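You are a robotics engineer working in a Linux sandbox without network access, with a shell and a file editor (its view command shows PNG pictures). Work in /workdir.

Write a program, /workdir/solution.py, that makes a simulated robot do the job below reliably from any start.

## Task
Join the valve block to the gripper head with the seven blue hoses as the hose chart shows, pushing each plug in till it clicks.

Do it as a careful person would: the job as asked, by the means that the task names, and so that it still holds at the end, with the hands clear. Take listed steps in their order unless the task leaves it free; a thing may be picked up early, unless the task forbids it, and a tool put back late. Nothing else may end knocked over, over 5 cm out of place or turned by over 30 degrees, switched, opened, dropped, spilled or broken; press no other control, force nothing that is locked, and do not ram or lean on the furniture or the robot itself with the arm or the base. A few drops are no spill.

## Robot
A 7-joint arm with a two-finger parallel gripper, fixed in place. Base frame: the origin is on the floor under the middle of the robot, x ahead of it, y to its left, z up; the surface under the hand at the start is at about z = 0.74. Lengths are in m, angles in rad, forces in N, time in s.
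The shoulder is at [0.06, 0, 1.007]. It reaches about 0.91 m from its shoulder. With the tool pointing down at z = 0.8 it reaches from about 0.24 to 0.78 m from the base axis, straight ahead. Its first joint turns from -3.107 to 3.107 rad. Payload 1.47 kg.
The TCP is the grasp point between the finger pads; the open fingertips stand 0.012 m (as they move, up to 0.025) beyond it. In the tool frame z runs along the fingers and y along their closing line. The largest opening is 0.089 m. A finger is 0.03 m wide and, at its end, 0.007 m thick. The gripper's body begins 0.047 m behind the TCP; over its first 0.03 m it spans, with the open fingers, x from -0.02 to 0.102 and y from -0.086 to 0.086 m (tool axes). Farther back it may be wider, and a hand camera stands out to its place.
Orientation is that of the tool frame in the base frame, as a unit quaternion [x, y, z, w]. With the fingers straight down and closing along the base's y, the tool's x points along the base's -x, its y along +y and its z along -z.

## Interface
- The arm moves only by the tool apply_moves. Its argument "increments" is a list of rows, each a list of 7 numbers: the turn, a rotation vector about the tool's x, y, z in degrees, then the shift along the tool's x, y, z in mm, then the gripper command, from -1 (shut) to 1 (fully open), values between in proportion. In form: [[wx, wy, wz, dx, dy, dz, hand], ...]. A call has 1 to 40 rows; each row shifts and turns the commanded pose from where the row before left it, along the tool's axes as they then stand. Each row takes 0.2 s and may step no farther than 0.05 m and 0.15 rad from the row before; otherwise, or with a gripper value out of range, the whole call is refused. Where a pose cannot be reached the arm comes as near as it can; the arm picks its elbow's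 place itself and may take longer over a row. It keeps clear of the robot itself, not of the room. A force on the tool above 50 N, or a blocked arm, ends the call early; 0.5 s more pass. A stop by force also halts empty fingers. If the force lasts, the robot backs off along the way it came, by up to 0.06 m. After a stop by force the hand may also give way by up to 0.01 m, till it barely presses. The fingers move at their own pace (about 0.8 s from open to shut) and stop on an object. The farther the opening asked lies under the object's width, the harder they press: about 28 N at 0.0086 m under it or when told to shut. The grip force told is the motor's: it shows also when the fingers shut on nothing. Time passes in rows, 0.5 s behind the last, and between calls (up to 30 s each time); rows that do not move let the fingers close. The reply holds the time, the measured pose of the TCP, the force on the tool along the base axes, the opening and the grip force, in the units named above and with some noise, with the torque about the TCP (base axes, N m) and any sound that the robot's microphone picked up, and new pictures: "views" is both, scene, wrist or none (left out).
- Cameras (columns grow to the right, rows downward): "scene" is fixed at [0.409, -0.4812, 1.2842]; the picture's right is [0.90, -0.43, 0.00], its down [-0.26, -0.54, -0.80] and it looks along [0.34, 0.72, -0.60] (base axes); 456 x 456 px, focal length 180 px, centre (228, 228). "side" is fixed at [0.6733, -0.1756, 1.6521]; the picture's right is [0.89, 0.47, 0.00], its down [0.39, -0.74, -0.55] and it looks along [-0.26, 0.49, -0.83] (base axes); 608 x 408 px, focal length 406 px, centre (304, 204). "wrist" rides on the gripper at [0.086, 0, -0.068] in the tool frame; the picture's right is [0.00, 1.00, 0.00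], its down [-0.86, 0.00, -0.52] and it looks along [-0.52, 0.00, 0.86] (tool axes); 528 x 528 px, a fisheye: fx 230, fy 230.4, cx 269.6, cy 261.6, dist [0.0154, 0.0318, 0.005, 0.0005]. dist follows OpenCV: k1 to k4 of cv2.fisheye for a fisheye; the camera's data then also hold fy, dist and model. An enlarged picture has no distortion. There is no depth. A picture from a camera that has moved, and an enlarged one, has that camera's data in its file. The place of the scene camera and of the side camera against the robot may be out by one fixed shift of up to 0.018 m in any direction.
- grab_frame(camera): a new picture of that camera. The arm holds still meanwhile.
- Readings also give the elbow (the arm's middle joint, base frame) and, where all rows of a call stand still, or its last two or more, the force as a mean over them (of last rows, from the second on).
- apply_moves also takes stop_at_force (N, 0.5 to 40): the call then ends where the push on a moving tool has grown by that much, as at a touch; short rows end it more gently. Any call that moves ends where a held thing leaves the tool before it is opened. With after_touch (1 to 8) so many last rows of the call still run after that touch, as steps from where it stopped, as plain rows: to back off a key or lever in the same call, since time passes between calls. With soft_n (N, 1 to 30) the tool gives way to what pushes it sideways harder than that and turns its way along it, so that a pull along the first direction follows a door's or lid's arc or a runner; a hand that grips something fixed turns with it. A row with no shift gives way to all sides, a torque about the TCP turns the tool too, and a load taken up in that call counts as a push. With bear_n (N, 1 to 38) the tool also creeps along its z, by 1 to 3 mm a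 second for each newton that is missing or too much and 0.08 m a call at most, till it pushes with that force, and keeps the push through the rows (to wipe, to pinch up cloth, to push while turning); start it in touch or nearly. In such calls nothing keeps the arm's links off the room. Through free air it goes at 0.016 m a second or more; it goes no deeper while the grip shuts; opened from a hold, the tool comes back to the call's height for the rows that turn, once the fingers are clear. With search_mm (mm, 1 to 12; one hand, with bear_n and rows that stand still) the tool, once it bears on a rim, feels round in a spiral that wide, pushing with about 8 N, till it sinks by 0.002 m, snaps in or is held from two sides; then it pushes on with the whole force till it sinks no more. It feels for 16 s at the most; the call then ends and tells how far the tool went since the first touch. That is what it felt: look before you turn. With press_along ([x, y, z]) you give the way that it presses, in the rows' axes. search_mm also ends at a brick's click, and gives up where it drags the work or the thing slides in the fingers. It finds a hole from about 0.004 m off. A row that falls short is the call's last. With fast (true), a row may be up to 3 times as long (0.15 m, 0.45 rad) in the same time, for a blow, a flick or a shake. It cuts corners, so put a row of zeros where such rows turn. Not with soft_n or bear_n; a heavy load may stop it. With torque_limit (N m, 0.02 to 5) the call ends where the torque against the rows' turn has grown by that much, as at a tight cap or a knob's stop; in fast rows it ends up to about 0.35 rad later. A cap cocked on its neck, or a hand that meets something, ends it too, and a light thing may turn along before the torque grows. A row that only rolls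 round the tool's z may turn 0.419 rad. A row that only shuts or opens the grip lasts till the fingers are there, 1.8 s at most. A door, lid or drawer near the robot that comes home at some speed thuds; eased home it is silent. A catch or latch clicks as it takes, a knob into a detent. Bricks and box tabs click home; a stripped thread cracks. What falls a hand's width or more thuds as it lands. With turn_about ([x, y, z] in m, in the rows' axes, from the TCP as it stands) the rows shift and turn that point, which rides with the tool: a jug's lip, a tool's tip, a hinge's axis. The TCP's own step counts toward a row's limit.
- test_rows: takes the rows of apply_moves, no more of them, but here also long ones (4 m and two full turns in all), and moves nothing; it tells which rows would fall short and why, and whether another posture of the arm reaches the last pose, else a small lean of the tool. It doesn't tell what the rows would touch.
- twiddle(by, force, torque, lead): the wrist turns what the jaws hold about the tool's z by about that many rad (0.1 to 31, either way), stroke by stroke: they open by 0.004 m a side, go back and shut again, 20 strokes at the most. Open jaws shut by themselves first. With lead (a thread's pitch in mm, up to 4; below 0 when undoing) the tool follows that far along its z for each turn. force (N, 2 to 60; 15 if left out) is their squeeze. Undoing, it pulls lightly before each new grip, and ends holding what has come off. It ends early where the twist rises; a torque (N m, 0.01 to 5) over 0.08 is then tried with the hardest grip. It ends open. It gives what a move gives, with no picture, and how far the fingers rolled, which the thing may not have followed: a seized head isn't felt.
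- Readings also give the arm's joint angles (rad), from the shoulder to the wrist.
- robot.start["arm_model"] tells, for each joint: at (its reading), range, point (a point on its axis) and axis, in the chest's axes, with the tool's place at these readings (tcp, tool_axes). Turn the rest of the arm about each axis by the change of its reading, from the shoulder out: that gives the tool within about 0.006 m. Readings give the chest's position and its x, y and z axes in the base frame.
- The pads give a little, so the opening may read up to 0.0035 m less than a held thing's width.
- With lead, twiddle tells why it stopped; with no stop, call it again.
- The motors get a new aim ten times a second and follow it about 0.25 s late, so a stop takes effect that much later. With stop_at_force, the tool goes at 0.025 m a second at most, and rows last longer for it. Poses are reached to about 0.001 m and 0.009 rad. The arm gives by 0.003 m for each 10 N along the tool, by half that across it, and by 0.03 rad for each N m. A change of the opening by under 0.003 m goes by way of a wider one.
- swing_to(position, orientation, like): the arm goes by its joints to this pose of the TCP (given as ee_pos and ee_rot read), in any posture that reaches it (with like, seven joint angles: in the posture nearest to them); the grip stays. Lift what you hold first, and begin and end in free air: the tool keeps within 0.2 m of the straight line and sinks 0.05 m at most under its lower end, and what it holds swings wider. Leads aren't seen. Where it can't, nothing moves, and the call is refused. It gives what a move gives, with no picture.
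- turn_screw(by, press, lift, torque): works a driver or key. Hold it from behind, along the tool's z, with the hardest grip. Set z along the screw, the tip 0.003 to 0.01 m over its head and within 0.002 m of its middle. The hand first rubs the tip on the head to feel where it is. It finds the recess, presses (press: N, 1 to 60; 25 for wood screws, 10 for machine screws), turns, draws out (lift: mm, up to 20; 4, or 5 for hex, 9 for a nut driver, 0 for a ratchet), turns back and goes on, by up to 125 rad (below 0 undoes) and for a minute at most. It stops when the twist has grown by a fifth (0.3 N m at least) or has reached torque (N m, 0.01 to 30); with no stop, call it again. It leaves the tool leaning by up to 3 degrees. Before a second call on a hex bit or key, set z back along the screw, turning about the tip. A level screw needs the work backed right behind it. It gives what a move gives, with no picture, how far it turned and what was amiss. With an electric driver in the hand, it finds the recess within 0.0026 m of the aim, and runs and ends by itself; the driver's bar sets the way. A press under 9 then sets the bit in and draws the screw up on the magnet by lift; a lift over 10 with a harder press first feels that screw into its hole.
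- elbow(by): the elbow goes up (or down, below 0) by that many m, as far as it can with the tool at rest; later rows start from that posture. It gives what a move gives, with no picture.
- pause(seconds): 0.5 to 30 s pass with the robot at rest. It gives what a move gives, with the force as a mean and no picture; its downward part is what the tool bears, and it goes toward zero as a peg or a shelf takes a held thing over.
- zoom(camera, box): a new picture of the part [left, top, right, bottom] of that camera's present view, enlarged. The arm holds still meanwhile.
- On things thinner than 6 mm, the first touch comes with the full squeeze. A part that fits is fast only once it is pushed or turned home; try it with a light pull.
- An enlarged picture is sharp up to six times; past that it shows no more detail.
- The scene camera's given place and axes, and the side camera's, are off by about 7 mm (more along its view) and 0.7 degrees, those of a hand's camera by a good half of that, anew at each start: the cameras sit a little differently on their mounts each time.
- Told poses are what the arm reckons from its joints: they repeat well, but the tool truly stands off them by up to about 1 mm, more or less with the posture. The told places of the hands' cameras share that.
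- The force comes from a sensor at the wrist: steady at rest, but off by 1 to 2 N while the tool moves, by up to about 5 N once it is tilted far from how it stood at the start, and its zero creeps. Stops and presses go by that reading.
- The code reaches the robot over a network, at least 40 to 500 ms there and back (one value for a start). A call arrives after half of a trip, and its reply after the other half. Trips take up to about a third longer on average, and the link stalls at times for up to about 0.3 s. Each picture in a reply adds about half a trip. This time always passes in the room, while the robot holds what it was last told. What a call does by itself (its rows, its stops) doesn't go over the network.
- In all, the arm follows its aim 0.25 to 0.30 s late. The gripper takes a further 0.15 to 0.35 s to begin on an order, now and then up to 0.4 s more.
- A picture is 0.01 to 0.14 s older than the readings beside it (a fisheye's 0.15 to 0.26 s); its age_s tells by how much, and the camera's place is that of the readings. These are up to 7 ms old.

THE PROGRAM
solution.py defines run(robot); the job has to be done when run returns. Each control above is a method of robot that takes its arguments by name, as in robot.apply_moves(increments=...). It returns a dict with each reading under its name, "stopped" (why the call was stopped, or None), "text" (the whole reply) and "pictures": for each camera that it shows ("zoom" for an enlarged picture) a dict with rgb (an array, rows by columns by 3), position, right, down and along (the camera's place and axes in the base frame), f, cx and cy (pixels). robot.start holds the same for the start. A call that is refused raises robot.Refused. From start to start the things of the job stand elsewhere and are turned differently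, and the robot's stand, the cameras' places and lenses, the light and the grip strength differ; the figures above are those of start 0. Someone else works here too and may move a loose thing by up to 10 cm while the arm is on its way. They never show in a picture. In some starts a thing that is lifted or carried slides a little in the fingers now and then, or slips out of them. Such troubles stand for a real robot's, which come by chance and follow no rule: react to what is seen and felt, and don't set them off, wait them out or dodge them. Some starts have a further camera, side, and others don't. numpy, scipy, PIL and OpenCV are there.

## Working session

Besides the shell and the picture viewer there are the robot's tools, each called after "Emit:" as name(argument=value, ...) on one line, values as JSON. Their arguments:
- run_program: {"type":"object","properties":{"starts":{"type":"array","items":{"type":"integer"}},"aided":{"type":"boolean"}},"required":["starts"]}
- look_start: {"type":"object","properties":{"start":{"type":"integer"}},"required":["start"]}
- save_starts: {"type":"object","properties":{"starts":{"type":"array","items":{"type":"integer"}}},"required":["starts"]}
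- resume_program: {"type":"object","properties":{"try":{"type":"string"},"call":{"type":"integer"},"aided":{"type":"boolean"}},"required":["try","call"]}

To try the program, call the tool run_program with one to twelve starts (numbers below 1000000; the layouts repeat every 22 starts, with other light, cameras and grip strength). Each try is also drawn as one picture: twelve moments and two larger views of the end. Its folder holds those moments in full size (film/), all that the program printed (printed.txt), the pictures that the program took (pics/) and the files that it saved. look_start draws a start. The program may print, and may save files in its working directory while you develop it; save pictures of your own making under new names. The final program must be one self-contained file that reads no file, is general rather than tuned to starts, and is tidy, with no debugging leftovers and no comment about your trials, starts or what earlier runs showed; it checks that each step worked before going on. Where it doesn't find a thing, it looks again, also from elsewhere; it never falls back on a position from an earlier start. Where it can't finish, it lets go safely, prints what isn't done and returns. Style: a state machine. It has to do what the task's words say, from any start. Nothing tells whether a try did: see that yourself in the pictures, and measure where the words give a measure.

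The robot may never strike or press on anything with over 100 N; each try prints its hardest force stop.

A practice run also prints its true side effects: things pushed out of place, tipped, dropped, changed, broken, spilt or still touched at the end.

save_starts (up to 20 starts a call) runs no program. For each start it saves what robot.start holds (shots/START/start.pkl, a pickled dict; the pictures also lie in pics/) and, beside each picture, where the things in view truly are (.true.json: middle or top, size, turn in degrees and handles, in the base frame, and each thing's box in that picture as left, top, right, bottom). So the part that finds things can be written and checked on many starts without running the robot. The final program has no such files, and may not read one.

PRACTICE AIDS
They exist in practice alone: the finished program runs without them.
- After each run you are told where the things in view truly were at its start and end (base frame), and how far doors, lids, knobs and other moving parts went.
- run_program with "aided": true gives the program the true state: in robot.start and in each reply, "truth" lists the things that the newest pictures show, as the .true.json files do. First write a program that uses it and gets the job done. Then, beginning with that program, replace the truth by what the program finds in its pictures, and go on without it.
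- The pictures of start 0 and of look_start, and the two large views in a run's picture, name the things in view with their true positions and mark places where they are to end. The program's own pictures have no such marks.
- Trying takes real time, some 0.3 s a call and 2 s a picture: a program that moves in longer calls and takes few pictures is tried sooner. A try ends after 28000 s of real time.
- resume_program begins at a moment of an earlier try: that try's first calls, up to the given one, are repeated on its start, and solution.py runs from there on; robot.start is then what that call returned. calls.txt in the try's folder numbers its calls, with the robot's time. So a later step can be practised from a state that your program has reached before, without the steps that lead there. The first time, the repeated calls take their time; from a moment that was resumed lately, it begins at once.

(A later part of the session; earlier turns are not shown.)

```bash
cd /workdir && sed -n 290,386p src/p9_job.py
```

```text
            return reachable(pose)

        def route(z, detour):
            up, over = (slack(Pose(at_height(pose.p, z), pose.axes)) for pose in (arm.pose, goal))
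            away = up.moved(-detour * bench.inward)
            return [slack(pose) for pose in (up, *[away] * (detour > 0), *turning_path(away, over, 6), goal)]

        def shortfall(path):
            return sum(max(0.0, 0.005 - bench.clearance(pose, round(arm.width, 3))) ** 2
                       for leg in itertools.pairwise([arm.pose] + path) for pose in turning_path(*leg, 3))

        lowest = max(arm.pose.p[2], goal.p[2])
        path = min((route(z + lift, detour) for detour in (0.0, 0.05)
                    for z in np.linspace(lowest, max(lowest, SAFE_Z), 4)),
                   key=lambda path: max(shortfall(path), 0.003 ** 2))
        log('lead', shortfall(path), len(path), path[0].p[2])  #DBG
        if not arm.move(*path, step=0.03, settle=1, **options):
            raise Trouble("the arm was stopped on its way")

    def set_down(self, pose):
        """Lowers the fingertips till they touch the table at about this pose, and eases off."""
        arm = self.arm
        arm.move(pose.moved(0.012 * UP), stop_at_force=8)
        for height in (0.0012, 0.0004, -0.0004, -0.0012, -0.002):
            before = arm.force[2]
            if not arm.move(pose.moved(height * UP), stop_at_force=3) or arm.force[2] - before > 1.5:
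                break
        log('set down at', over_table(arm.pose, 0.01), arm.force)  #DBG
        if arm.pose.p[2] > pose.p[2] + 0.006:
            raise Trouble("the fingers met something")
        arm.move(Pose(at_height(pose.p, arm.pose.p[2] + 0.0006), pose.axes))

    # ----- taking a plug

    def close_look(self):
        """Hovers over the plug and places it exactly; from two sides, unless it lies flat."""
        arm, plug, grip = self.arm, self.plug, self.grip
        self.tried.append(grip)
        above = grip.pose.moved(0.045 * UP)
        opening = 0.036 if self.bench.allows(above, 0.036) else grip.opening
        arm.set_opening(opening)
        self.hover(above)
        views = [arm.zoom(plug.box(0.018))]
        doubt = (0.005, 0.005, 0.003, 0.2, 0.1)
        seen, share = locate_plug(views, [replace(plug, pitch=pitch) for pitch in (0, 0.13, -0.13)], doubt)
        if share < 0.65:
            raised = [replace(plug, pitch=pitch,
                              centre=along_sight(self.table.eye, plug.centre, plug.centre[2] + rise))
                      for rise in np.arange(0, 0.031, 0.006) for pitch in (0, 0.2, -0.2, 0.4, -0.4)]
            seen, share = locate_plug(views, [seen] + raised, doubt)
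        log('hover fit', share, seen.centre - plug.centre, np.degrees([seen.yaw - plug.yaw, seen.pitch]))  #DBG
        if share < 0.45:
            dump('hover', views=views, plug=plug, seen=seen)  #DBG
            raise Trouble("the plug is not where it was")
        lying, lying_share = locate_plug(views, [plug], (0.005, 0.005, 0.0001, 0.2, 0.001))
        if seen.centre[2] < TABLE_Z + PLUG_RADIUS + 0.0015 and lying_share > share - 0.06:
            seen = replace(lying, pitch=0.0,
                           centre=along_sight(views[0].pose.p, lying.centre, TABLE_Z + PLUG_RADIUS))
        else:
            beside = [above.moved(aside * seen.frame.axes[:, 1] - back * heading(seen.yaw) + 0.015 * UP)
                      for back in (0, 0.04) for aside in (0.055, -0.055)]
            beside = [pose for pose in beside if self.bench.allows(pose, opening, 0.008)]
            if beside:
                arm.move(max(beside, key=lambda pose: self.bench.local(pose.p)[1]), settle=2)
                views.append(arm.zoom(seen.box(0.018)))
                arm.move(above)
                guesses = [replace(seen, pitch=seen.pitch + turn,
                                   centre=along_sight(views[0].pose.p, seen.centre, seen.centre[2] + rise))
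                           for rise in (0, -0.004, 0.004) for turn in (0, 0.12, -0.12)]
                seen, share = locate_plug(views, [lying] + guesses, doubt)
                log('two views', share, seen.centre - plug.centre, np.degrees([seen.yaw - plug.yaw, seen.pitch]), lying_share)  #DBG
        dump('hover', views=views, plug=plug, seen=seen)  #DBG
        flat = along_sight(self.table.eye, seen.centre, plug.centre[2])
        return seen, self.clutter.shifted(flat - plug.centre)

    def close_on(self, grip):
        """Lowers the fingers round the plug and shuts them."""
        arm = self.arm
        log('grip', grip.cost, grip.opening, np.degrees(np.arcsin(grip.pose.axes[2, :2])), over_table(grip.pose, grip.opening))  #DBG
        if self.tried and grip.near(self.tried[-1]):
            self.tried.pop()
        self.tried.append(grip)
        arm.grip(grip.opening)
        arm.move(grip.pose.moved(0.018 * UP), stop_at_force=8)
        arm.move(grip.pose, stop_at_force=4)
        if math.dist(arm.pose.p, grip.pose.p) > 0.0025:
            raise Trouble("the fingers did not get round the plug")
        arm.grip(0)
        self.grip, self.held = grip, in_hand(arm.pose, grip.plug)
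        self.check_width()

    def check_width(self):
        if not -0.0025 < self.arm.width - self.grip.width < 0.0015:
            raise Trouble("the plug is not between the fingers")

    def check_hand(self):
        """Looks how the plug sits in the fingers, in case it has slid."""
```

```bash
cd /workdir && cat src/p6_grips.py
```

```text
# --------------------------------------------------------------------------- planning grips

GRIP_ALONG = -0.011               # the pads' middle on the plug: they stay clear of the face
# Along the plug: the pads' middle, and from where to where they bear; the radius there; a cost.
GRIP_PARTS = {"body": (GRIP_ALONG, -0.017, 0.002, PLUG_RADIUS, 0.0),
              "front": (0.011, -0.004, 0.005, PLUG_RADIUS, 0.3),
              "rear": (-0.022, -0.016, -0.007, PLUG_RADIUS, 0.3),
              "nipple": (0.0245, 0.01, 0.02, 0.003, 0.5)}
PLUG_BALLS = [(-0.016, 0.0055), (-0.011, 0.007), (-0.006, 0.007), (0.0, 0.007), (0.01, 0.003),
              (0.0145, 0.003), (0.019, 0.003)]


def wire_box(low, high):
    """Points along the edges of a box."""
    steps = np.linspace(0, 1, 6)
    cube = [p for p in itertools.product(steps, repeat=3) if sum(0 < v < 1 for v in p) <= 1]
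    return np.array(low) + np.array(cube) * np.subtract(high, low)


@lru_cache(maxsize=None)
def hand_points(opening):
    """The hand's outer edges in the tool frame."""
    half = opening / 2
    finger = np.vstack([
        wire_box((-FINGER_HALF, half, -0.015), (FINGER_HALF, half + FINGER_THICK, FINGERTIP)),
        wire_box((-0.012, half, -0.02), (0.012, half + 0.013, 0.017)),
        wire_box((-0.014, half, -0.05), (0.014, half + 0.034, -0.022)),
        wire_box((-0.014, half, -0.06), (0.014, half + 0.052, -0.038))])
    return np.vstack([finger, finger * [1, -1, 1],
                      wire_box((-0.022, -0.052, -0.17), (0.024, 0.052, -0.047)),
                      wire_box((0.024, -0.027, -0.11), (0.1, 0.027, -0.062)),
                      wire_box((-0.055, -0.04, -0.2), (0.0, 0.04, -0.078))])


@dataclass
class Grip:
    pose: Pose
    opening: float
    cost: float
    plug: Plug                    # as it will go along with the hand
    width: float = 0.0            # of what comes between the fingers

    def near(self, other):
        return math.dist(self.pose.p, other.pose.p) < 0.012


class Bench(Block):
    """The two blocks side by side, and the plugs that sit in them.  A port is (block, number)."""

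    def __init__(self, valves, head):
        super().__init__((valves.centre + head.centre) / 2, yaw_of(valves.inward + head.inward))
        self.blocks = [valves, head]
        self.filled = set()
        self.edge = None              # how far out from the faces the table ends

    def plug_before(self, port, out=SEATED):
        block = self.blocks[port[0]]
        return Plug(block.ports()[port[1]] - out * block.inward, block.yaw, port=port)

    def right_of(self, port):
        return self.local(self.blocks[port[0]].ports()[port[1]])[0]

    def at_brink(self, plug, margin=0.0):
        """Whether a small push along its hose would send the plug over the table's edge."""
        return max(self.local(plug.at(np.array([0.0, 0.07])))[:, 1] + [0.012, 0]) > self.edge - margin

    def under_hoses(self, point, ports, margin=0.0):
        """Whether the point lies where the hoses come down from these ports."""
        right, out, _ = self.local(point)
        return out < 0.16 + margin and any(abs(right - self.right_of(port)) < 0.045 + margin
                                           for port in ports)

    def clearance(self, pose, opening):
        """How far the hand stays from the blocks, the seated plugs and the chart."""
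        points = pose.to_room(hand_points(opening))
        nearest = np.inf
        for side, block in enumerate(self.blocks):
            boxes = BLOCK_BOXES + HEAD_BOXES * side
            for number in [number for where, number in self.filled if where == side]:
                right = (number - PORTS // 2) * PORT_PITCH
                boxes = boxes + [((right - PLUG_RADIUS, 0, 0), (right + PLUG_RADIUS, 0.04, 0.055))]
            local, boxes = block.local(points)[:, None], np.array(boxes)
            outside = np.maximum(boxes[:, 0] - local, local - boxes[:, 1]).max(axis=2)
            nearest = min(nearest, outside.min())
        return nearest

    def allows(self, pose, opening, margin=0.003):
        return (pose.spare_reach() > 0 and abs(pose.twist()) < MOST_TWIST
                and self.clearance(pose, opening) > margin)

    def seating(self, port, held, slack=0.0):
        """The hand's pose that seats a plug held so, or None.  With slack, the plug may meet the
        port a little askew and the fingers may come up to the face."""
        seated = self.plug_before(port)
        for pitch, spare, roll in itertools.product(np.unique(slack * np.array([0, 12, 24, 36])), (0.015, 0),
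                                                    np.radians([0, 8, -8, 16, -16, 24, -24])):
            plug = replace(seated, pitch=pitch, centre=seated.centre - PLUG_TIP * pitch * UP)
            pose = carrying(held, plug, roll)
            if (pose.spare_reach() > spare - slack
                    and self.allows(pose.moved((0.0015 - 0.75 * slack) * seated.axis), RELEASE_OPENING, 0.001)):
                return pose
        return None


def carrying(held, plug, roll=0.0):
    """The hand's pose that puts a plug there, given the plug's pose in the tool frame."""
    return Pose.placing(held.p, plug.centre, tool_axes(plug.yaw, plug.pitch, roll) @ held.axes.T)


def in_hand(pose, plug):
    """The plug's pose in the tool frame, turned about its own axis to suit the fingers."""
    axis = plug.axis @ pose.axes
    down = unit(UP - axis * axis[2])
    return Pose(pose.to_local(plug.centre), np.column_stack([axis, np.cross(down, axis), down]))


class Clutter:
    """What else lies on the table while one plug is handled, as balls (x, y, z, radius)."""

    def __init__(self, plugs, handled):
        others = [plug for plug in plugs if plug is not handled]
        lines = [plug.hose[:len(plug.hose) // 2 + 1 if plug.mate else None:2]
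                 for plug in others if plug.mate is not handled]
        lines.append(handled.hose[arc_lengths(handled.hose) > 0.35])
        points = np.vstack(lines)
        # Where two hoses cross, one lies on the other.
        owners = np.repeat(np.arange(len(lines)), [len(line) for line in lines])
        pairs = cKDTree(points).query_pairs(0.0035, output_type="ndarray")
        points[np.unique(pairs[owners[pairs[:, 0]] != owners[pairs[:, 1]]]), 2] += 1.5 * HOSE_RADIUS
        self.hoses = np.c_[points, np.full(len(points), HOSE_RADIUS)]
        alongs, radii = np.array(PLUG_BALLS).T
        self.plugs = np.vstack([np.zeros((0, 4))] + [np.c_[plug.at(alongs), radii] for plug in others])

    def shifted(self, shift):
        moved = copy.copy(self)
        moved.hoses, moved.plugs = self.hoses + np.r_[shift, 0], self.plugs + np.r_[shift, 0]
        return moved


def under_fingers(balls, pose, opening):
    """For the balls under or between the fingers: how far the fingertips stay over them, and
    where they lie along and across the pads."""
    radii = balls[:, 3]
    tops = pose.to_local(balls[:, :3] + np.outer(radii, UP))
    gaps = (FINGERTIP - tops[:, 2]) / pose.axes[2, 2]
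    meets = tops + gaps[:, None] * pose.axes[2]
    inside = ((abs(meets[:, 0]) < FINGER_HALF + radii + 0.001)
              & (abs(meets[:, 1]) < opening / 2 + FINGER_THICK + radii + 0.001))
    return gaps[inside], meets[inside, 1]


def hits(balls, pose, opening):
    """Whether the fingertips, or the fingers' thicker part above them, come down on a ball."""
    return ((under_fingers(balls, pose, opening)[0] < 0.002).any()
            or (under_fingers(balls, pose.moved(-0.008 * pose.axes[:, 2]), opening + 0.006)[0] < 0).any())


def room(balls, points):
    """How far the points keep from the balls, seen from above."""
    distances, nearest = cKDTree(balls[:, :2]).query(points[..., :2])
    return distances - balls[nearest, 3]


def over_table(pose, opening):
    return pose.to_room(hand_points(opening))[:, 2].min() - TABLE_Z


def cheapest(grips, tried):
    """The cheapest grip, or None; those like one that was tried to no avail count as dearer."""
    for grip in grips:
        grip.cost += sum(0.7 * (1 + (abs(grip.pose.axes - old.pose.axes).max() < 0.06))
                         for old in tried if grip.near(old))
    return min(grips, key=lambda grip: grip.cost, default=None)


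def plug_grips(bench, clutter, plug, part, tilts, flips=(False,)):
    """The ways to take the plug by that part."""
    grips = []
    middle, first, last, radius, extra = GRIP_PARTS[part]
    if plug.hidden or bench.local(plug.at(first))[1] > bench.edge:
        return grips
    rolls = np.radians([0, 7, -7, 13, -13])
    for tilt, roll, flip, play in itertools.product(tilts, rolls, flips, (0.012, 0.006)):
        opening = round(2 * radius + play, 3)
        pitch = np.clip(plug.pitch, -0.4, 0.4) * (-1 if flip else 1)
        axes = tool_axes(plug.yaw + np.pi * flip, tilt + pitch, roll)
        pose = Pose.placing([0, 0, FINGERTIP - 0.006], plug.at(middle), axes)
        gaps, asides = under_fingers(clutter.hoses, pose, opening)
        lying = gaps > -0.01
        rise = max(0.0, 0.0013 - over_table(pose, opening), *(0.0004 - gaps[lying]))
        pose = pose.moved(rise * axes[:, 2] / axes[2, 2])
        depths = FINGERTIP - pose.to_local(plug.at(np.linspace(first, last, 11)))[:, 2]
        hold = np.clip(depths / 0.003, 0, 1).mean()
        if (hold > 0.18 and not hits(clutter.plugs, pose, opening)
                and bench.allows(pose, opening) and bench.allows(pose.moved(0.04 * UP), opening)):
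            across = (abs(asides[~lying]) < opening / 2).any()
            cost = (extra + 2 * (1 - hold) + 10 * max(0.0, 0.28 - hold) + abs(tilt) + 2 * abs(roll)
                    + 0.2 * flip + 0.1 * (play < 0.01) + 0.5 * (pose.spare_reach() < 0.01)
                    + 0.3 * lying.any() + 1.2 * (~lying).any() + 2.5 * across)
            grips.append(Grip(pose, opening, cost, plug, 2 * radius))
    return grips


def usual_hold(tilt):
    """A plug's pose in the tool frame when it is taken by its body with that tilt."""
    plug = Plug(np.zeros(3), 0.0)
    return in_hand(Pose.placing([0, 0, FINGERTIP - 0.004], plug.at(GRIP_ALONG), tool_axes(0, tilt)), plug)


def seating_tilts(bench, port):
    return [tilt for tilt in np.radians([7, 9, 12, 16, 20, 25, 30])
            if bench.seating(port, usual_hold(tilt))]


def seating_grips(bench, clutter, plug, port):
    """The ways to take the plug so that it can then be pushed into the port."""
    tilts = seating_tilts(bench, port)
    grips = plug_grips(bench, clutter, plug, "body", tilts) if abs(plug.pitch) < 0.4 else []
    # The tilt that the port itself demands is no fault of where the plug lies.
    return [replace(grip, cost=grip.cost - 4 * tilts[0] + 0.25) for grip in grips]


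def shifting_grips(bench, clutter, plug):
    """The ways to take the plug only to lay it elsewhere."""
    return [grip for part in GRIP_PARTS for grip in plug_grips(
        bench, clutter, plug, part, np.radians([0, 10, -10, 20, -20]), (False, True))]


def overhang(bench, plug):
    """How much of the plug's hose shows beyond the table's edge, and how much is out of sight."""
    lengths = arc_lengths(plug.hose)
    shown = lengths[np.argmax(bench.local(plug.hose)[:, 1] < bench.edge)]
    return shown, plug.hidden * np.clip(HOSE_LENGTH - lengths[-1], 0, 0.3)


def hose_grips(bench, clutter, plug):
    """The ways to take the plug's hose where it lies on the table."""
    grips = []
    shown, unseen = overhang(bench, plug)
    for distance in np.arange(shown + 0.021, min(shown + 0.26, arc_lengths(plug.hose)[-1] - 0.02), 0.01):
        near, middle, far = along_line(plug.hose, distance + np.array([-0.012, 0, 0.012]))
        yaw = yaw_of(near - far)
        ahead = at_height(middle + (distance + unseen - PLUG_TAIL) * heading(yaw), TABLE_Z + PLUG_RADIUS)
        crossed = room(clutter.hoses, along_line(plug.hose, np.arange(shown, distance, 0.002))).min() < 0.001
        for flip, opening in itertools.product((False, True), (0.017, 0.01)):
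            pose = Pose.placing([0, 0, FINGERTIP], at_height((near + middle + far) / 3, TABLE_Z),
                                tool_axes(yaw + np.pi * flip))
            if (not hits(clutter.plugs, pose, opening)
                    and bench.allows(pose, opening) and bench.allows(pose.moved(0.04 * UP), opening)):
                cost = (0.6 + 14 * (distance - shown) + 0.2 * flip + 0.3 * (opening < 0.015)
                        + 2.5 * hits(clutter.hoses, pose, opening) + crossed)
                grips.append(Grip(pose, opening, cost, replace(plug, centre=ahead, yaw=yaw), 2 * HOSE_RADIUS))
    return grips


def rake_pose(bench, point, yaw, lean):
    """Shut fingers that lean away from the faces, with their lowest edge at the point."""
    axes = tool_axes(yaw, 0, lean * np.sign(np.cross(heading(yaw), bench.inward)[2]))
    return Pose.placing([0, -FINGER_THICK * np.sign(axes[2, 1]), FINGERTIP], point, axes)


def rakes(bench, clutter, plug):
    """The ways to set the shut fingers behind a hose that lies close along a block."""
    grips = []
    for distance in np.arange(0.02, min(0.3, arc_lengths(plug.hose)[-1] - 0.015), 0.01):
        stretch = bench.local(along_line(plug.hose, distance + np.linspace(-0.015, 0.015, 7)))
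        right, out = stretch[3, 0], stretch[:, 1].min()
        if out > 0.065:
            break
        for behind, lean, side in itertools.product((0.006, 0.002, -0.003, -0.007),
                                                    np.radians([20, 30, 40]), (-1, 1)):
            yaw = bench.yaw + side * np.pi / 2
            pose = rake_pose(bench, bench.spot(right, out - behind, TABLE_Z), yaw, lean)
            if (bench.allows(pose, 0, 0.002) and bench.allows(pose.moved(0.02 * UP), 0, 0.002)
                    and bench.allows(pose.moved(0.02 * UP - 0.06 * pose.axes[:, 2]), 0)
                    and not hits(clutter.plugs, pose, 0)):
                cost = (1.2 + 10 * distance + 0.5 * lean + 40 * (0.006 - behind) + 1.2 * (behind < 0)
                        + 0.1 * abs(pose.twist()))
                grips.append(Grip(pose, 0.0, cost, plug))
    return grips


def resting_place(bench, clutter, plug, held, twist, ports, shunned):
    """A place for a plug that is held so: near, free, easy to reach, natural for its hose, and
    not under the hoses of these ports."""
    right, out, _ = bench.local(plug.centre)
    span = min(0.2 + np.linalg.norm(held.p[:2]), 0.42)
    pivot = along_line(plug.hose, span - overhang(bench, plug)[1])
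    costs, places = [], []
    for sideways, outward, turn in itertools.product(
            np.arange(-0.3, 0.301, 0.02), np.arange(0.08, bench.edge - 0.04, 0.01), (0.0, 0.35, -0.35)):
        centre = bench.spot(right + sideways, outward, TABLE_Z + PLUG_RADIUS)
        place = replace(plug, centre=centre, yaw=yaw_of(centre - pivot) + turn, pitch=0.0)
        taut = plug.mate and math.dist(centre, plug.mate.at(-0.08)) > (0.43 if plug.mate.port else 0.55)
        if not taut and not bench.at_brink(place, 0.02) and abs(right + sideways) < 0.45:
            places.append(place)
            costs.append(3 * np.hypot(sideways, outward - out) + abs(turn)
                         + 6 * abs(math.dist(centre, pivot) - span - 0.015)
                         + 2 * bench.under_hoses(centre, ports, 0.02)
                         + sum(math.dist(centre[:2], old[:2]) < 0.03 for old in shunned))
    if not places:
        return None
    lines = np.array([place.at(np.linspace(0.02, -0.14, 17)) for place in places])
    beside_plugs = room(clutter.plugs, lines)
    free = np.minimum(beside_plugs[:, :7], room(clutter.hoses, lines[:, :7])).min(axis=1)
    costs = (costs + 70 * np.clip(0.035 - free, 0, None)
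             + 40 * np.clip(0.025 - beside_plugs.min(axis=1), 0, None))
    for place in (places[k] for k in np.argsort(costs)[:600]):
        again = Pose.placing([0, 0, FINGERTIP], place.at(GRIP_ALONG), tool_axes(place.yaw, 0.15))
        pose = carrying(held, place)
        if (again.spare_reach() > 0.025 and abs(again.twist()) < MOST_TWIST - 0.3
                and abs(pose.twist() - twist) < 2.8 and bench.local(pose.p)[1] < bench.edge - 0.02
                and bench.allows(pose, 0.024) and bench.allows(again, 0.026, 0.012)):
            return place
    return None
```

```bash
cd /workdir && diff tmp/src_028/p9_job.py src/p9_job.py; cat dev/s.sh; cat dev/ev.sh; cat dev/ov.py; ls runs/032_start2021 | head -50
```

```text
162,163c162,163
<             neighbours = [] if grip else self.in_the_way(plug)
<             for other in [plug] + neighbours if len(self.tried) % 4 < 3 else neighbours + [plug]:
---
>             stuck = grip is None and len(self.tried) % 4 == 3
>             for other in self.in_the_way(plug) * stuck + [plug]:
173c173,174
<         that leaves the others time to be taken before hoses come to lie over them."""
---
>         that leaves the others time to be taken before hoses come to lie over them.  A hose that
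>         hangs over the table's edge comes first, since it cannot fall once it is plugged in."""
193c194,195
<         return min(left or free, key=effort, default=None)
---
>         hanging = [plug for plug in free if plug.mate and plug.mate.hidden]
>         return min(hanging or left or free, key=effort, default=None)
203c205,206
<         edge, then those that its hose would shut in; each time the outermost first."""
---
>         edge, then those that hang there from a port, then those that its hose would shut in;
>         each time the outermost first."""
216c219,220
<         return ([plug for plug in loose if bench.at_brink(plug) and (plug.hidden or plug is not self.wanted)]
---
>         return ([plug for plug in loose if bench.at_brink(plug) and not plug.hidden and plug is not self.wanted]
>                 + [plug for plug in loose if plug.hidden and plug.mate.port]
230,235c234
<         """The cheapest grip; those that were tried to no avail count as dearer."""
<         for grip in grips:
<             grip.cost += sum(0.7 * (math.dist(grip.pose.p, old.pose.p) < 0.012)
<                              * (1 + (abs(grip.pose.axes - old.pose.axes).max() < 0.06))
<                              for old in self.tried)
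<         return min(grips, key=lambda grip: grip.cost, default=None)
---
>         return cheapest(grips, self.tried)
238,248c237,252
<         """The state that brings this plug to a better place, or None."""
<         clutter = Clutter(self.plugs, plug)
<         ways = [(self.best(grips(self.bench, clutter, plug)), state) for grips, state in (
<             (shifting_grips, self.shift_by_plug), (hose_grips, self.shift_by_hose), (rakes, self.rake))]
<         log('shift', self.bench.local(plug.centre), [(s.__name__, g and round(g.cost, 2)) for g, s in ways])  #DBG
<         ways = [way for way in ways if way[0]]
<         if not ways:
<             return None
<         self.plug, self.clutter = plug, clutter
<         self.grip, state = min(ways, key=lambda way: way[0].cost)
<         return state
---
>         """The state that brings this plug to a better place or, if that is hard, one that is in
>         its way; or None."""
>         least, chosen = np.inf, None
>         for moved in [plug] + self.in_the_way(plug):
>             clutter = Clutter(self.plugs, moved)
>             extra = 0.0 if moved is plug else 1 + 0.4 * len(self.tried)
>             for grips, state in ((shifting_grips, self.shift_by_plug), (hose_grips, self.shift_by_hose),
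>                                  (rakes, self.rake)):
>                 grip = self.best(grips(self.bench, clutter, moved))
>                 grip and log('shift', self.bench.local(moved.centre), state.__name__, grip.cost, extra)  #DBG
>                 if grip and grip.cost + extra < least:
>                     least, chosen = grip.cost + extra, state
>                     self.plug, self.clutter, self.grip = moved, clutter, grip
>             if least < 2.5:
>                 break
>         return chosen
364a369,371
>         if self.tried and grip.near(self.tried[-1]):
>             self.tried.pop()
>         self.tried.append(grip)
414,415c421
<         return min((grip for grip in grips if grip.pose.axes[:, 0] @ ahead > 0.7),
<                    key=lambda grip: grip.cost, default=None)
---
>         return cheapest([grip for grip in grips if grip.pose.axes[:, 0] @ ahead > 0.7], self.tried[:-1])
#!/bin/bash
# compact summary of the irregular events of runs
for d in "$@"; do echo "== $d  $(tail -1 $d/log.txt | cut -c1-40) | $(grep CHECKPOINT $d/log.txt | tail -1)"
awk '/WANT/{w=$3} /STATE (rake|shift_by_hose|shift_by_plug)/{printf "%s:%s ", w, $3} /TROUBLE/{$1="";$2=""; printf "\n  %s:TROUBLE%s\n", w, $0} /fell short|refused/{printf "%s:SHORT ", w} /pressed (26|32)/{printf "%s:P%s ", w,$3}  /plugs [0-9]+ [0-9]+ /{if ($3+$4!=14) printf "[%s+%s] ", $3,$4} END{print ""}' $d/log.txt | sed 's/shift_by_//g'
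grep HOSE $d/log.txt | awk '{s=$(NF-2)+0; if (m==""||s<m) m=s} END{print "  min sure", m}'
done
#!/bin/bash
# events of one run, numbered by overview
awk '/DUMP.*_over/{printf "\n#%d ", n++} /WANT|STATE (rake|shift)| lay down|TROUBLE| grip |hose offset/{$1=""; printf "%s;", $0}' runs/$(echo $1 | sed 's/_/_start/')/log.txt | sed -E 's/ 0\.007 ?\]/]/g; s/(\.[0-9]{3})[0-9]/\1/g; s/STATE //g; s/\[ /[/g' | sed -n "$(( ${2:-0} + 2 )),$(( ${3:-200} + 2 ))p"; echo
from u import *
# usage: ov.py cols scale run:idx ...   (idx = k-th overview of the run, negative from the end)
ims=[]
for a in sys.argv[3:]:
    r,k=a.split(':'); f=sorted(glob.glob('/workdir/runs/%s/d*_over.pkl'%r.replace('_','_start')))[int(k)]
    ims.append(txt(overpic(f),a+' '+f[-13:-9],(10,40),k=1.3))
show(ims,int(sys.argv[1]),scale=float(sys.argv[2]))
calls.txt
d001_state.pkl
d002_over.pkl
d003_hover.pkl
d004_state.pkl
d005_over.pkl
d006_hover.pkl
d007_hand.pkl
d008_state.pkl
d009_over.pkl
d010_hover.pkl
d011_state.pkl
d012_over.pkl
d013_hover.pkl
d014_hand.pkl
d015_state.pkl
d016_over.pkl
d017_state.pkl
d018_over.pkl
d019_hover.pkl
d020_hand.pkl
d021_state.pkl
d022_over.pkl
d023_hover.pkl
d024_state.pkl
d025_over.pkl
d026_hover.pkl
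d027_hand.pkl
d028_state.pkl
d029_over.pkl
d030_hover.pkl
d031_state.pkl
d032_over.pkl
d033_hover.pkl
d034_hand.pkl
d035_state.pkl
d036_over.pkl
d037_hover.pkl
d038_hand.pkl
d039_state.pkl
d040_over.pkl
d041_state.pkl
d042_over.pkl
d043_state.pkl
d044_over.pkl
d045_state.pkl
d046_over.pkl
d047_state.pkl
d048_over.pkl
d049_state.pkl
```

```bash
cd /workdir; for r in 2021 129; do echo "=== $r"; dev/ev.sh 032_$r 0 7 | cut -c1-600; done; cd dev; python3 ov.py 2 0.42 032_2021:0 032_2021:1 032_2021:2 032_2021:3 032_129:1 032_129:2 >/dev/null
```

```text
=== 2021
#0  WANT 7 [0.317 0.212] 16.575; shift_by_plug; grip 0.700 0.018 [7.651 0. ] 0.001; lay down [-0.252 0.2] 126.868 0.025;
#1  WANT 7 [-0.143 0.202] 8.362; grip 0.365 0.020 [7. 0.] 0.001;
#2  WANT 6 [0.219 0.231] 27.323; shift_by_plug; grip 0.300 0.026 [-4.918 0. ] 0.001; lay down [0.319 0.1] -22.665 0.010;
#3  WANT 6 [-0.367 0.260] 16.083; grip -0.034 0.026 [7. 0.] 0.001;
#4  WANT 5 [-0.235 0.272] 23.753; rake;
#5  WANT 5 [-0.234 0.272] 25.479; grip -0.034 0.026 [7. -0.] 0.001;
#6  WANT 4 [-0.366 0.126] 17.032; shift_by_plug; grip 0.400 0.020 [0. 0.] 0.001; lay down [0.243 0.21] -83.680 0.022;
#7  WANT 4 [-0.367 0.126] 16.512; grip -0.034 0.026 [7. 0.] 0.001;

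=== 129
#0  WANT 7 [-0.367 0.063] 8.063; shift_by_plug; grip 0.500 0.026 [8.668 0. ] 0.007; lay down [-0.232 0.2] 126.613 0.011;
#1  WANT 7 [-0.146 0.202] 17.317; grip 0.446 0.020 [7. 0.] 0.001;
#2  WANT 6 [0.221 0.230] 13.166; shift_by_plug; grip 0.300 0.026 [-5.705 -0. ] 0.001; lay down [0.321 0.1] -24.386 0.010;
#3  WANT 6 [-0.369 0.260] 10.659; grip -0.034 0.026 [7. 0.] 0.001;
#4  WANT 5 [-0.237 0.257] 3.764; rake;
#5  WANT 5 [0.292 0.232] 13.910; shift_by_plug; grip 0.300 0.026 [-4.163 0. ] 0.003; lay down [0.092 0.17] 58.581 0.011;
#6  WANT 5 [0.126 0.224] 14.334; shift_by_plug; grip 0.300 0.026 [-11.180 0. ] 0.002; lay down [0.266 0.1] -29.079 0.010;
#7  WANT 5 [-0.238 0.252] 12.304; grip -0.034 0.026 [7. 0.] 0.001;
```

View /workdir/tmp/a.png

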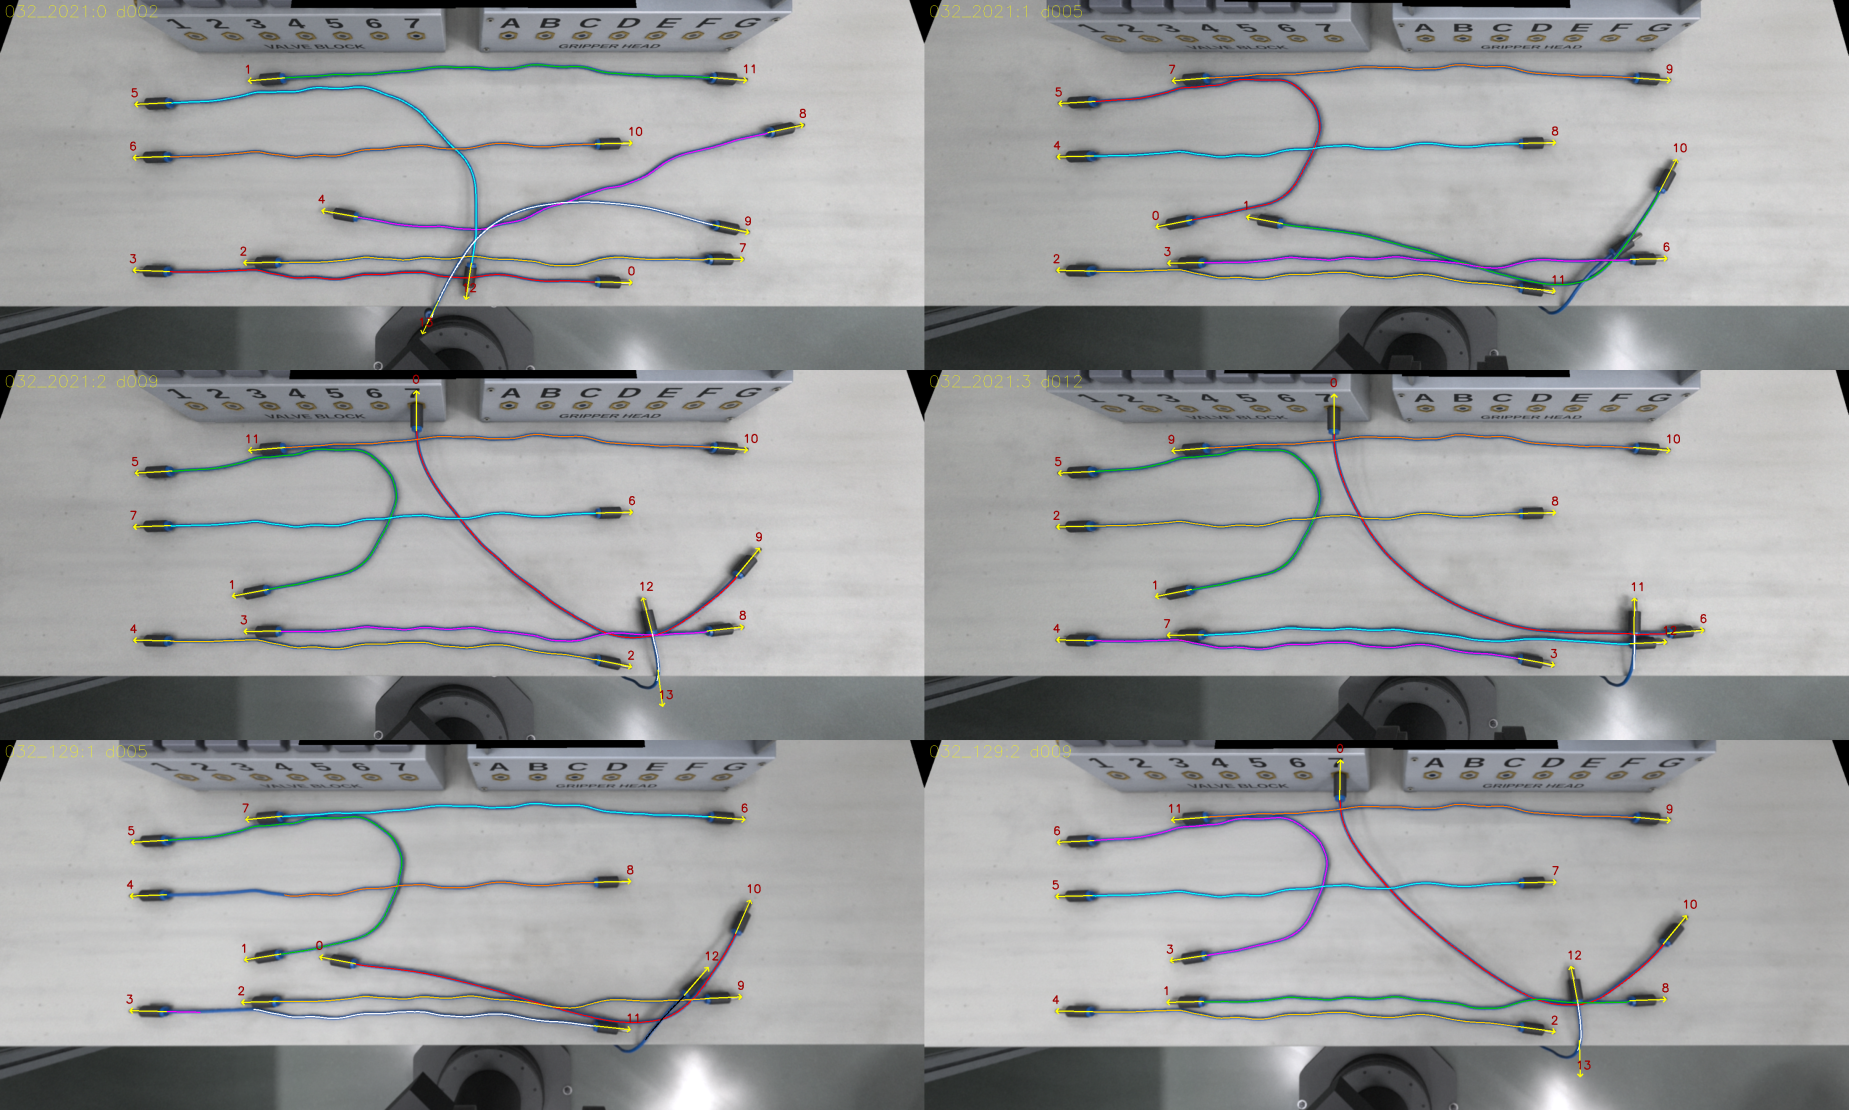

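```bash
cd /workdir && dev/ev.sh 032_173 0 60 | cut -c1-330; cat src/p5_hoses.py | sed -n '/def hanging_ends/,$p'
```

```text
#0  WANT 7 [0.316 0.210] 1.379; shift_by_plug; grip 0.700 0.018 [7.596 -0. ] 0.001; lay down [-0.252 0.2] 126.796 0.025;
#1  WANT 7 [0.316 0.212] 9.242; grip -0.116 0.026 [6.942 -0. ] 0.001;
#2  WANT 6 [-0.369 0.261] 7.308; grip -0.034 0.026 [7. -0.] 0.001;
#3  WANT 5 [-0.237 0.251] 22.650; rake;
#4  WANT 5 [-0.237 0.251] 14.882; grip -0.034 0.026 [7. -0.] 0.001;
#5  WANT 4 [-0.136 0.203] 3.152; shift_by_hose; hose offset 0.001 0.421; lay down [0.314 0.21] -106.018 0.265;
#6  WANT 4 [-0.135 0.204] 12.300; shift_by_plug; grip 1.289 0.026 [-0. 7.] 0.002; lay down [-0.135 0.26] 100.175 0.011;
#7  WANT 4 [-0.136 0.262] 20.583; grip -0.034 0.026 [7. 0.] 0.001;
#8  WANT 3 [-0.235 0.078] 26.086; shift_by_plug; grip 0.566 0.026 [0. 0.] 0.004; lay down [-0.295 0.18] 116.088 0.010;
#9  WANT 3 [-0.295 0.181] 22.366; shift_by_plug; grip 0.000 0.026 [0. 0.] 0.001; lay down [-0.315 0.16] 114.324 0.010;
#10  WANT 3 [-0.316 0.162] 27.468; shift_by_plug; grip 0.000 0.026 [0. 0.] 0.001; lay down [-0.336 0.19] 119.900 0.011;
#11  WANT 3 [-0.369 0.127] 35.125; grip -0.034 0.026 [7. -0.] 0.001;
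#12  WANT 2 [-0.337 0.187] 29.332; grip -0.034 0.026 [7. 0.] 0.001;
#13  WANT 1 [-0.367 0.068] 31.992; grip -0.034 0.026 [7. 0.] 0.001;
#14  WANT A [0.177 0.027] 25.146; rake;
#15  WANT A [0.178 0.095] 21.628; shift_by_plug; grip 0.300 0.026 [0. 0.] 0.001; lay down [0.138 0.09] -99.831 0.021;
#16  WANT A [0.135 0.098] 15.431; grip 0.803 0.020 [16. -0.] 0.001;
#17  WANT B [0.199 0.117] 21.763; grip -0.034 0.026 [7. 0.] 0.001;
#18  WANT C [-0.250 0.208] 24.583; grip -0.034 0.026 [7. 0.] 0.001;
#19  WANT D [0.290 0.254] 20.031; shift_by_plug; grip 0.000 0.026 [0. 0.] 0.001; lay down [0.264 0.21] -95.133 0.011;
#20  WANT D [0.295 0.256] 36.478; grip -0.034 0.026 [7. -0.] 0.001;
#21  WANT E [-0.011 0.171] 17.999; shift_by_plug; grip 2.366 0.012 [0. 0.] 0.004; TROUBLE the fingers did not get round the plug;
#22  WANT E [-0.011 0.175] 17.947; shift_by_plug; grip 0.000 0.026 [0. 0.] 0.001; lay down [0.267 0.24] -102.857 0.011;
#23  WANT E [-0.012 0.175] 17.998; shift_by_plug; grip 0.000 0.026 [0. 0.] 0.001; lay down [0.286 0.18] -88.645 0.011;
#24  WANT E [-0.012 0.175] 17.999; shift_by_plug; grip 0.000 0.026 [0. 0.] 0.001; lay down [0.283 0.15] -88.130 0.010;
#25  WANT E [-0.012 0.175] 17.999; shift_by_plug; grip 0.000 0.026 [0. 0.] 0.001; lay down [0.285 0.12] -82.555 0.011;
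#26  WANT E [-0.012 0.175] 17.999; shift_by_plug; grip 2.966 0.018 [0. 0.] 0.004; TROUBLE the fingers did not get round the plug;
#27  WANT E [-0.013 0.176] 17.996; shift_by_plug; grip 3.744 0.012 [-0. 7.] 0.002; lay down [-0.053 0.23] 121.784 0.024;
#28  WANT E [-0.055 0.225] 17.912; grip -0.034 0.026 [7. 0.] 0.001;
#29  WANT F [-0.069 0.081] 17.857; shift_by_plug; grip 0.000 0.026 [0. 0.] 0.001; lay down [0.273 0.19] -113.883 0.011;
#30  WANT F [-0.070 0.080] 21.465; grip 0.970 0.020 [5.989 7. ] 0.001; TROUBLE the arm was stopped on its way; lay down [-0.050 0.23] 134.608 0.010;
#31  WANT 4 [-0.105 0.053] 8.040; shift_by_hose; hose offset 0.002 0.362; lay down [-0.365 0.08] 83.358 0.173;
#32  WANT 4 [-0.098 0.177] 9.146; shift_by_plug; grip 0.000 0.026 [0. 0.] 0.001; lay down [0.225 0.19] -106.902 0.010;
#33  WANT 4 [-0.098 0.178] 9.577; shift_by_plug; grip 1.053 0.026 [-5.494 13. ] 0.001; lay down [-0.278 0.19] 85.527 0.021;
#34  WANT 4 [-0.243 0.195] 2.893; shift_by_plug; grip 1.042 0.012 [20. 0.] 0.001; lay down [-0.221 0.24] 114.997 0.022; TROUBLE the arm was stopped on its way;
#35  WANT 4 [-0.182 0.178] 9.616; shift_by_plug; grip 0.500 0.018 [6.246 0. ] 0.007; lay down [-0.239 0.25] 106.225 0.024;
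#36  WANT 4 None None;
#37  WANT 4 [-0.198 0.249] 4.596; grip -0.034 0.026 [7. 0.] 0.001;
#38  WANT F [-0.181 0.178] 14.413; shift_by_plug; grip 1.447 0.020 [-12.405 -7. ] 0.001; lay down [-0.221 0.24] 114.363 0.021;
#39  WANT F [-0.198 0.110] 2.082;
#40  WANT F [-0.197 0.110] 1.820; shift_by_plug; grip 0.300 0.026 [7.649 0. ] 0.002; lay down [-0.257 0.22] 105.815 0.010; TROUBLE the arm was stopped on its way;
#41  WANT F [-0.211 0.142] 6.651; shift_by_plug; grip 4.374 0.018 [20.097 -0. ] 0.003; lay down [-0.211 0.24] 120.152 0.023; TROUBLE the arm was stopped on its way;
#42  WANT F [-0.207 0.144] 4.781; shift_by_plug; grip 0.600 0.026 [15.618 -0. ] 0.006; lay down [-0.227 0.24] 128.270 0.010; TROUBLE the arm was stopped on its way;
#43  WANT 3 [-0.085 0.116] 18.638; shift_by_plug; grip 0.000 0.026 [10.000 0. ] 0.001; lay down [-0.200 0.23] 112.382 0.010;
#44  WANT 3 [-0.245 0.251] 14.912; grip -0.034 0.026 [7. 0.] 0.001;
#45  WANT F [-0.216 0.170] 20.713; shift_by_plug; grip 0.800 0.018 [6.664 0. ] 0.006; lay down [-0.236 0.23] 111.464 0.024;
#46  WANT F [-0.245 0.206] 6.413;
#47  WANT F [-0.244 0.206] 10.045; grip 0.234 0.026 [15.006 -0. ] 0.001;
#48  WANT G [0.257 0.182] 14.394; grip 0.703 0.026 [16. 0.] 0.001;
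#49 
def hanging_ends(table, plugs):
    """A stand-in for each plug that hangs out of sight below the table's edge."""
    ends = []
    for plug in plugs:
        if plug.mate is None and table.beyond_edge(plug.hose[-1]) and not table.beyond_edge(plug.hose[0]):
            hose = plug.hose[np.nonzero(~table.beyond_edge(plug.hose))[0][-1]::-1]
            way = unit(hose[0] - along_line(hose, 0.02))
            plug.mate = Plug(hose[0] - PLUG_TAIL * way, yaw_of(way), hose=hose, mate=plug,
                             margins=plug.margins, hidden=True)
            ends.append(plug.mate)
    return ends


def raised_over_plugs(table, line, plugs):
    """The hose, lifted where it shows on top of a lying plug."""
    bodies = [plug.at(np.linspace(-0.013, 0.004, 6)) for plug in plugs if plug.port is None]
    if not bodies:
        return line
    across = (cKDTree(table.cells(np.vstack(bodies))).query(table.cells(line))[0]
              < 0.003 / table.grid.step) & (sample(table.blue, table.cells(line)) > 0.5)
    if not across.any():
        return line
    lengths = arc_lengths(line)
    away = abs(lengths[:, None] - lengths[across]).min(axis=1)
    z = TABLE_Z + HOSE_RADIUS + 2 * PLUG_RADIUS * np.exp(-(away / 0.05) ** 2)
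    return along_sight(table.eye, line, np.maximum(z, line[:, 2]))
```

```bash
cd /workdir/dev; python3 ov.py 2 0.42 032_173:1 032_173:2 032_173:5 032_173:6 032_173:21 032_173:30 032_173:31 032_173:40 >/dev/null
```

```text
(no output)
```

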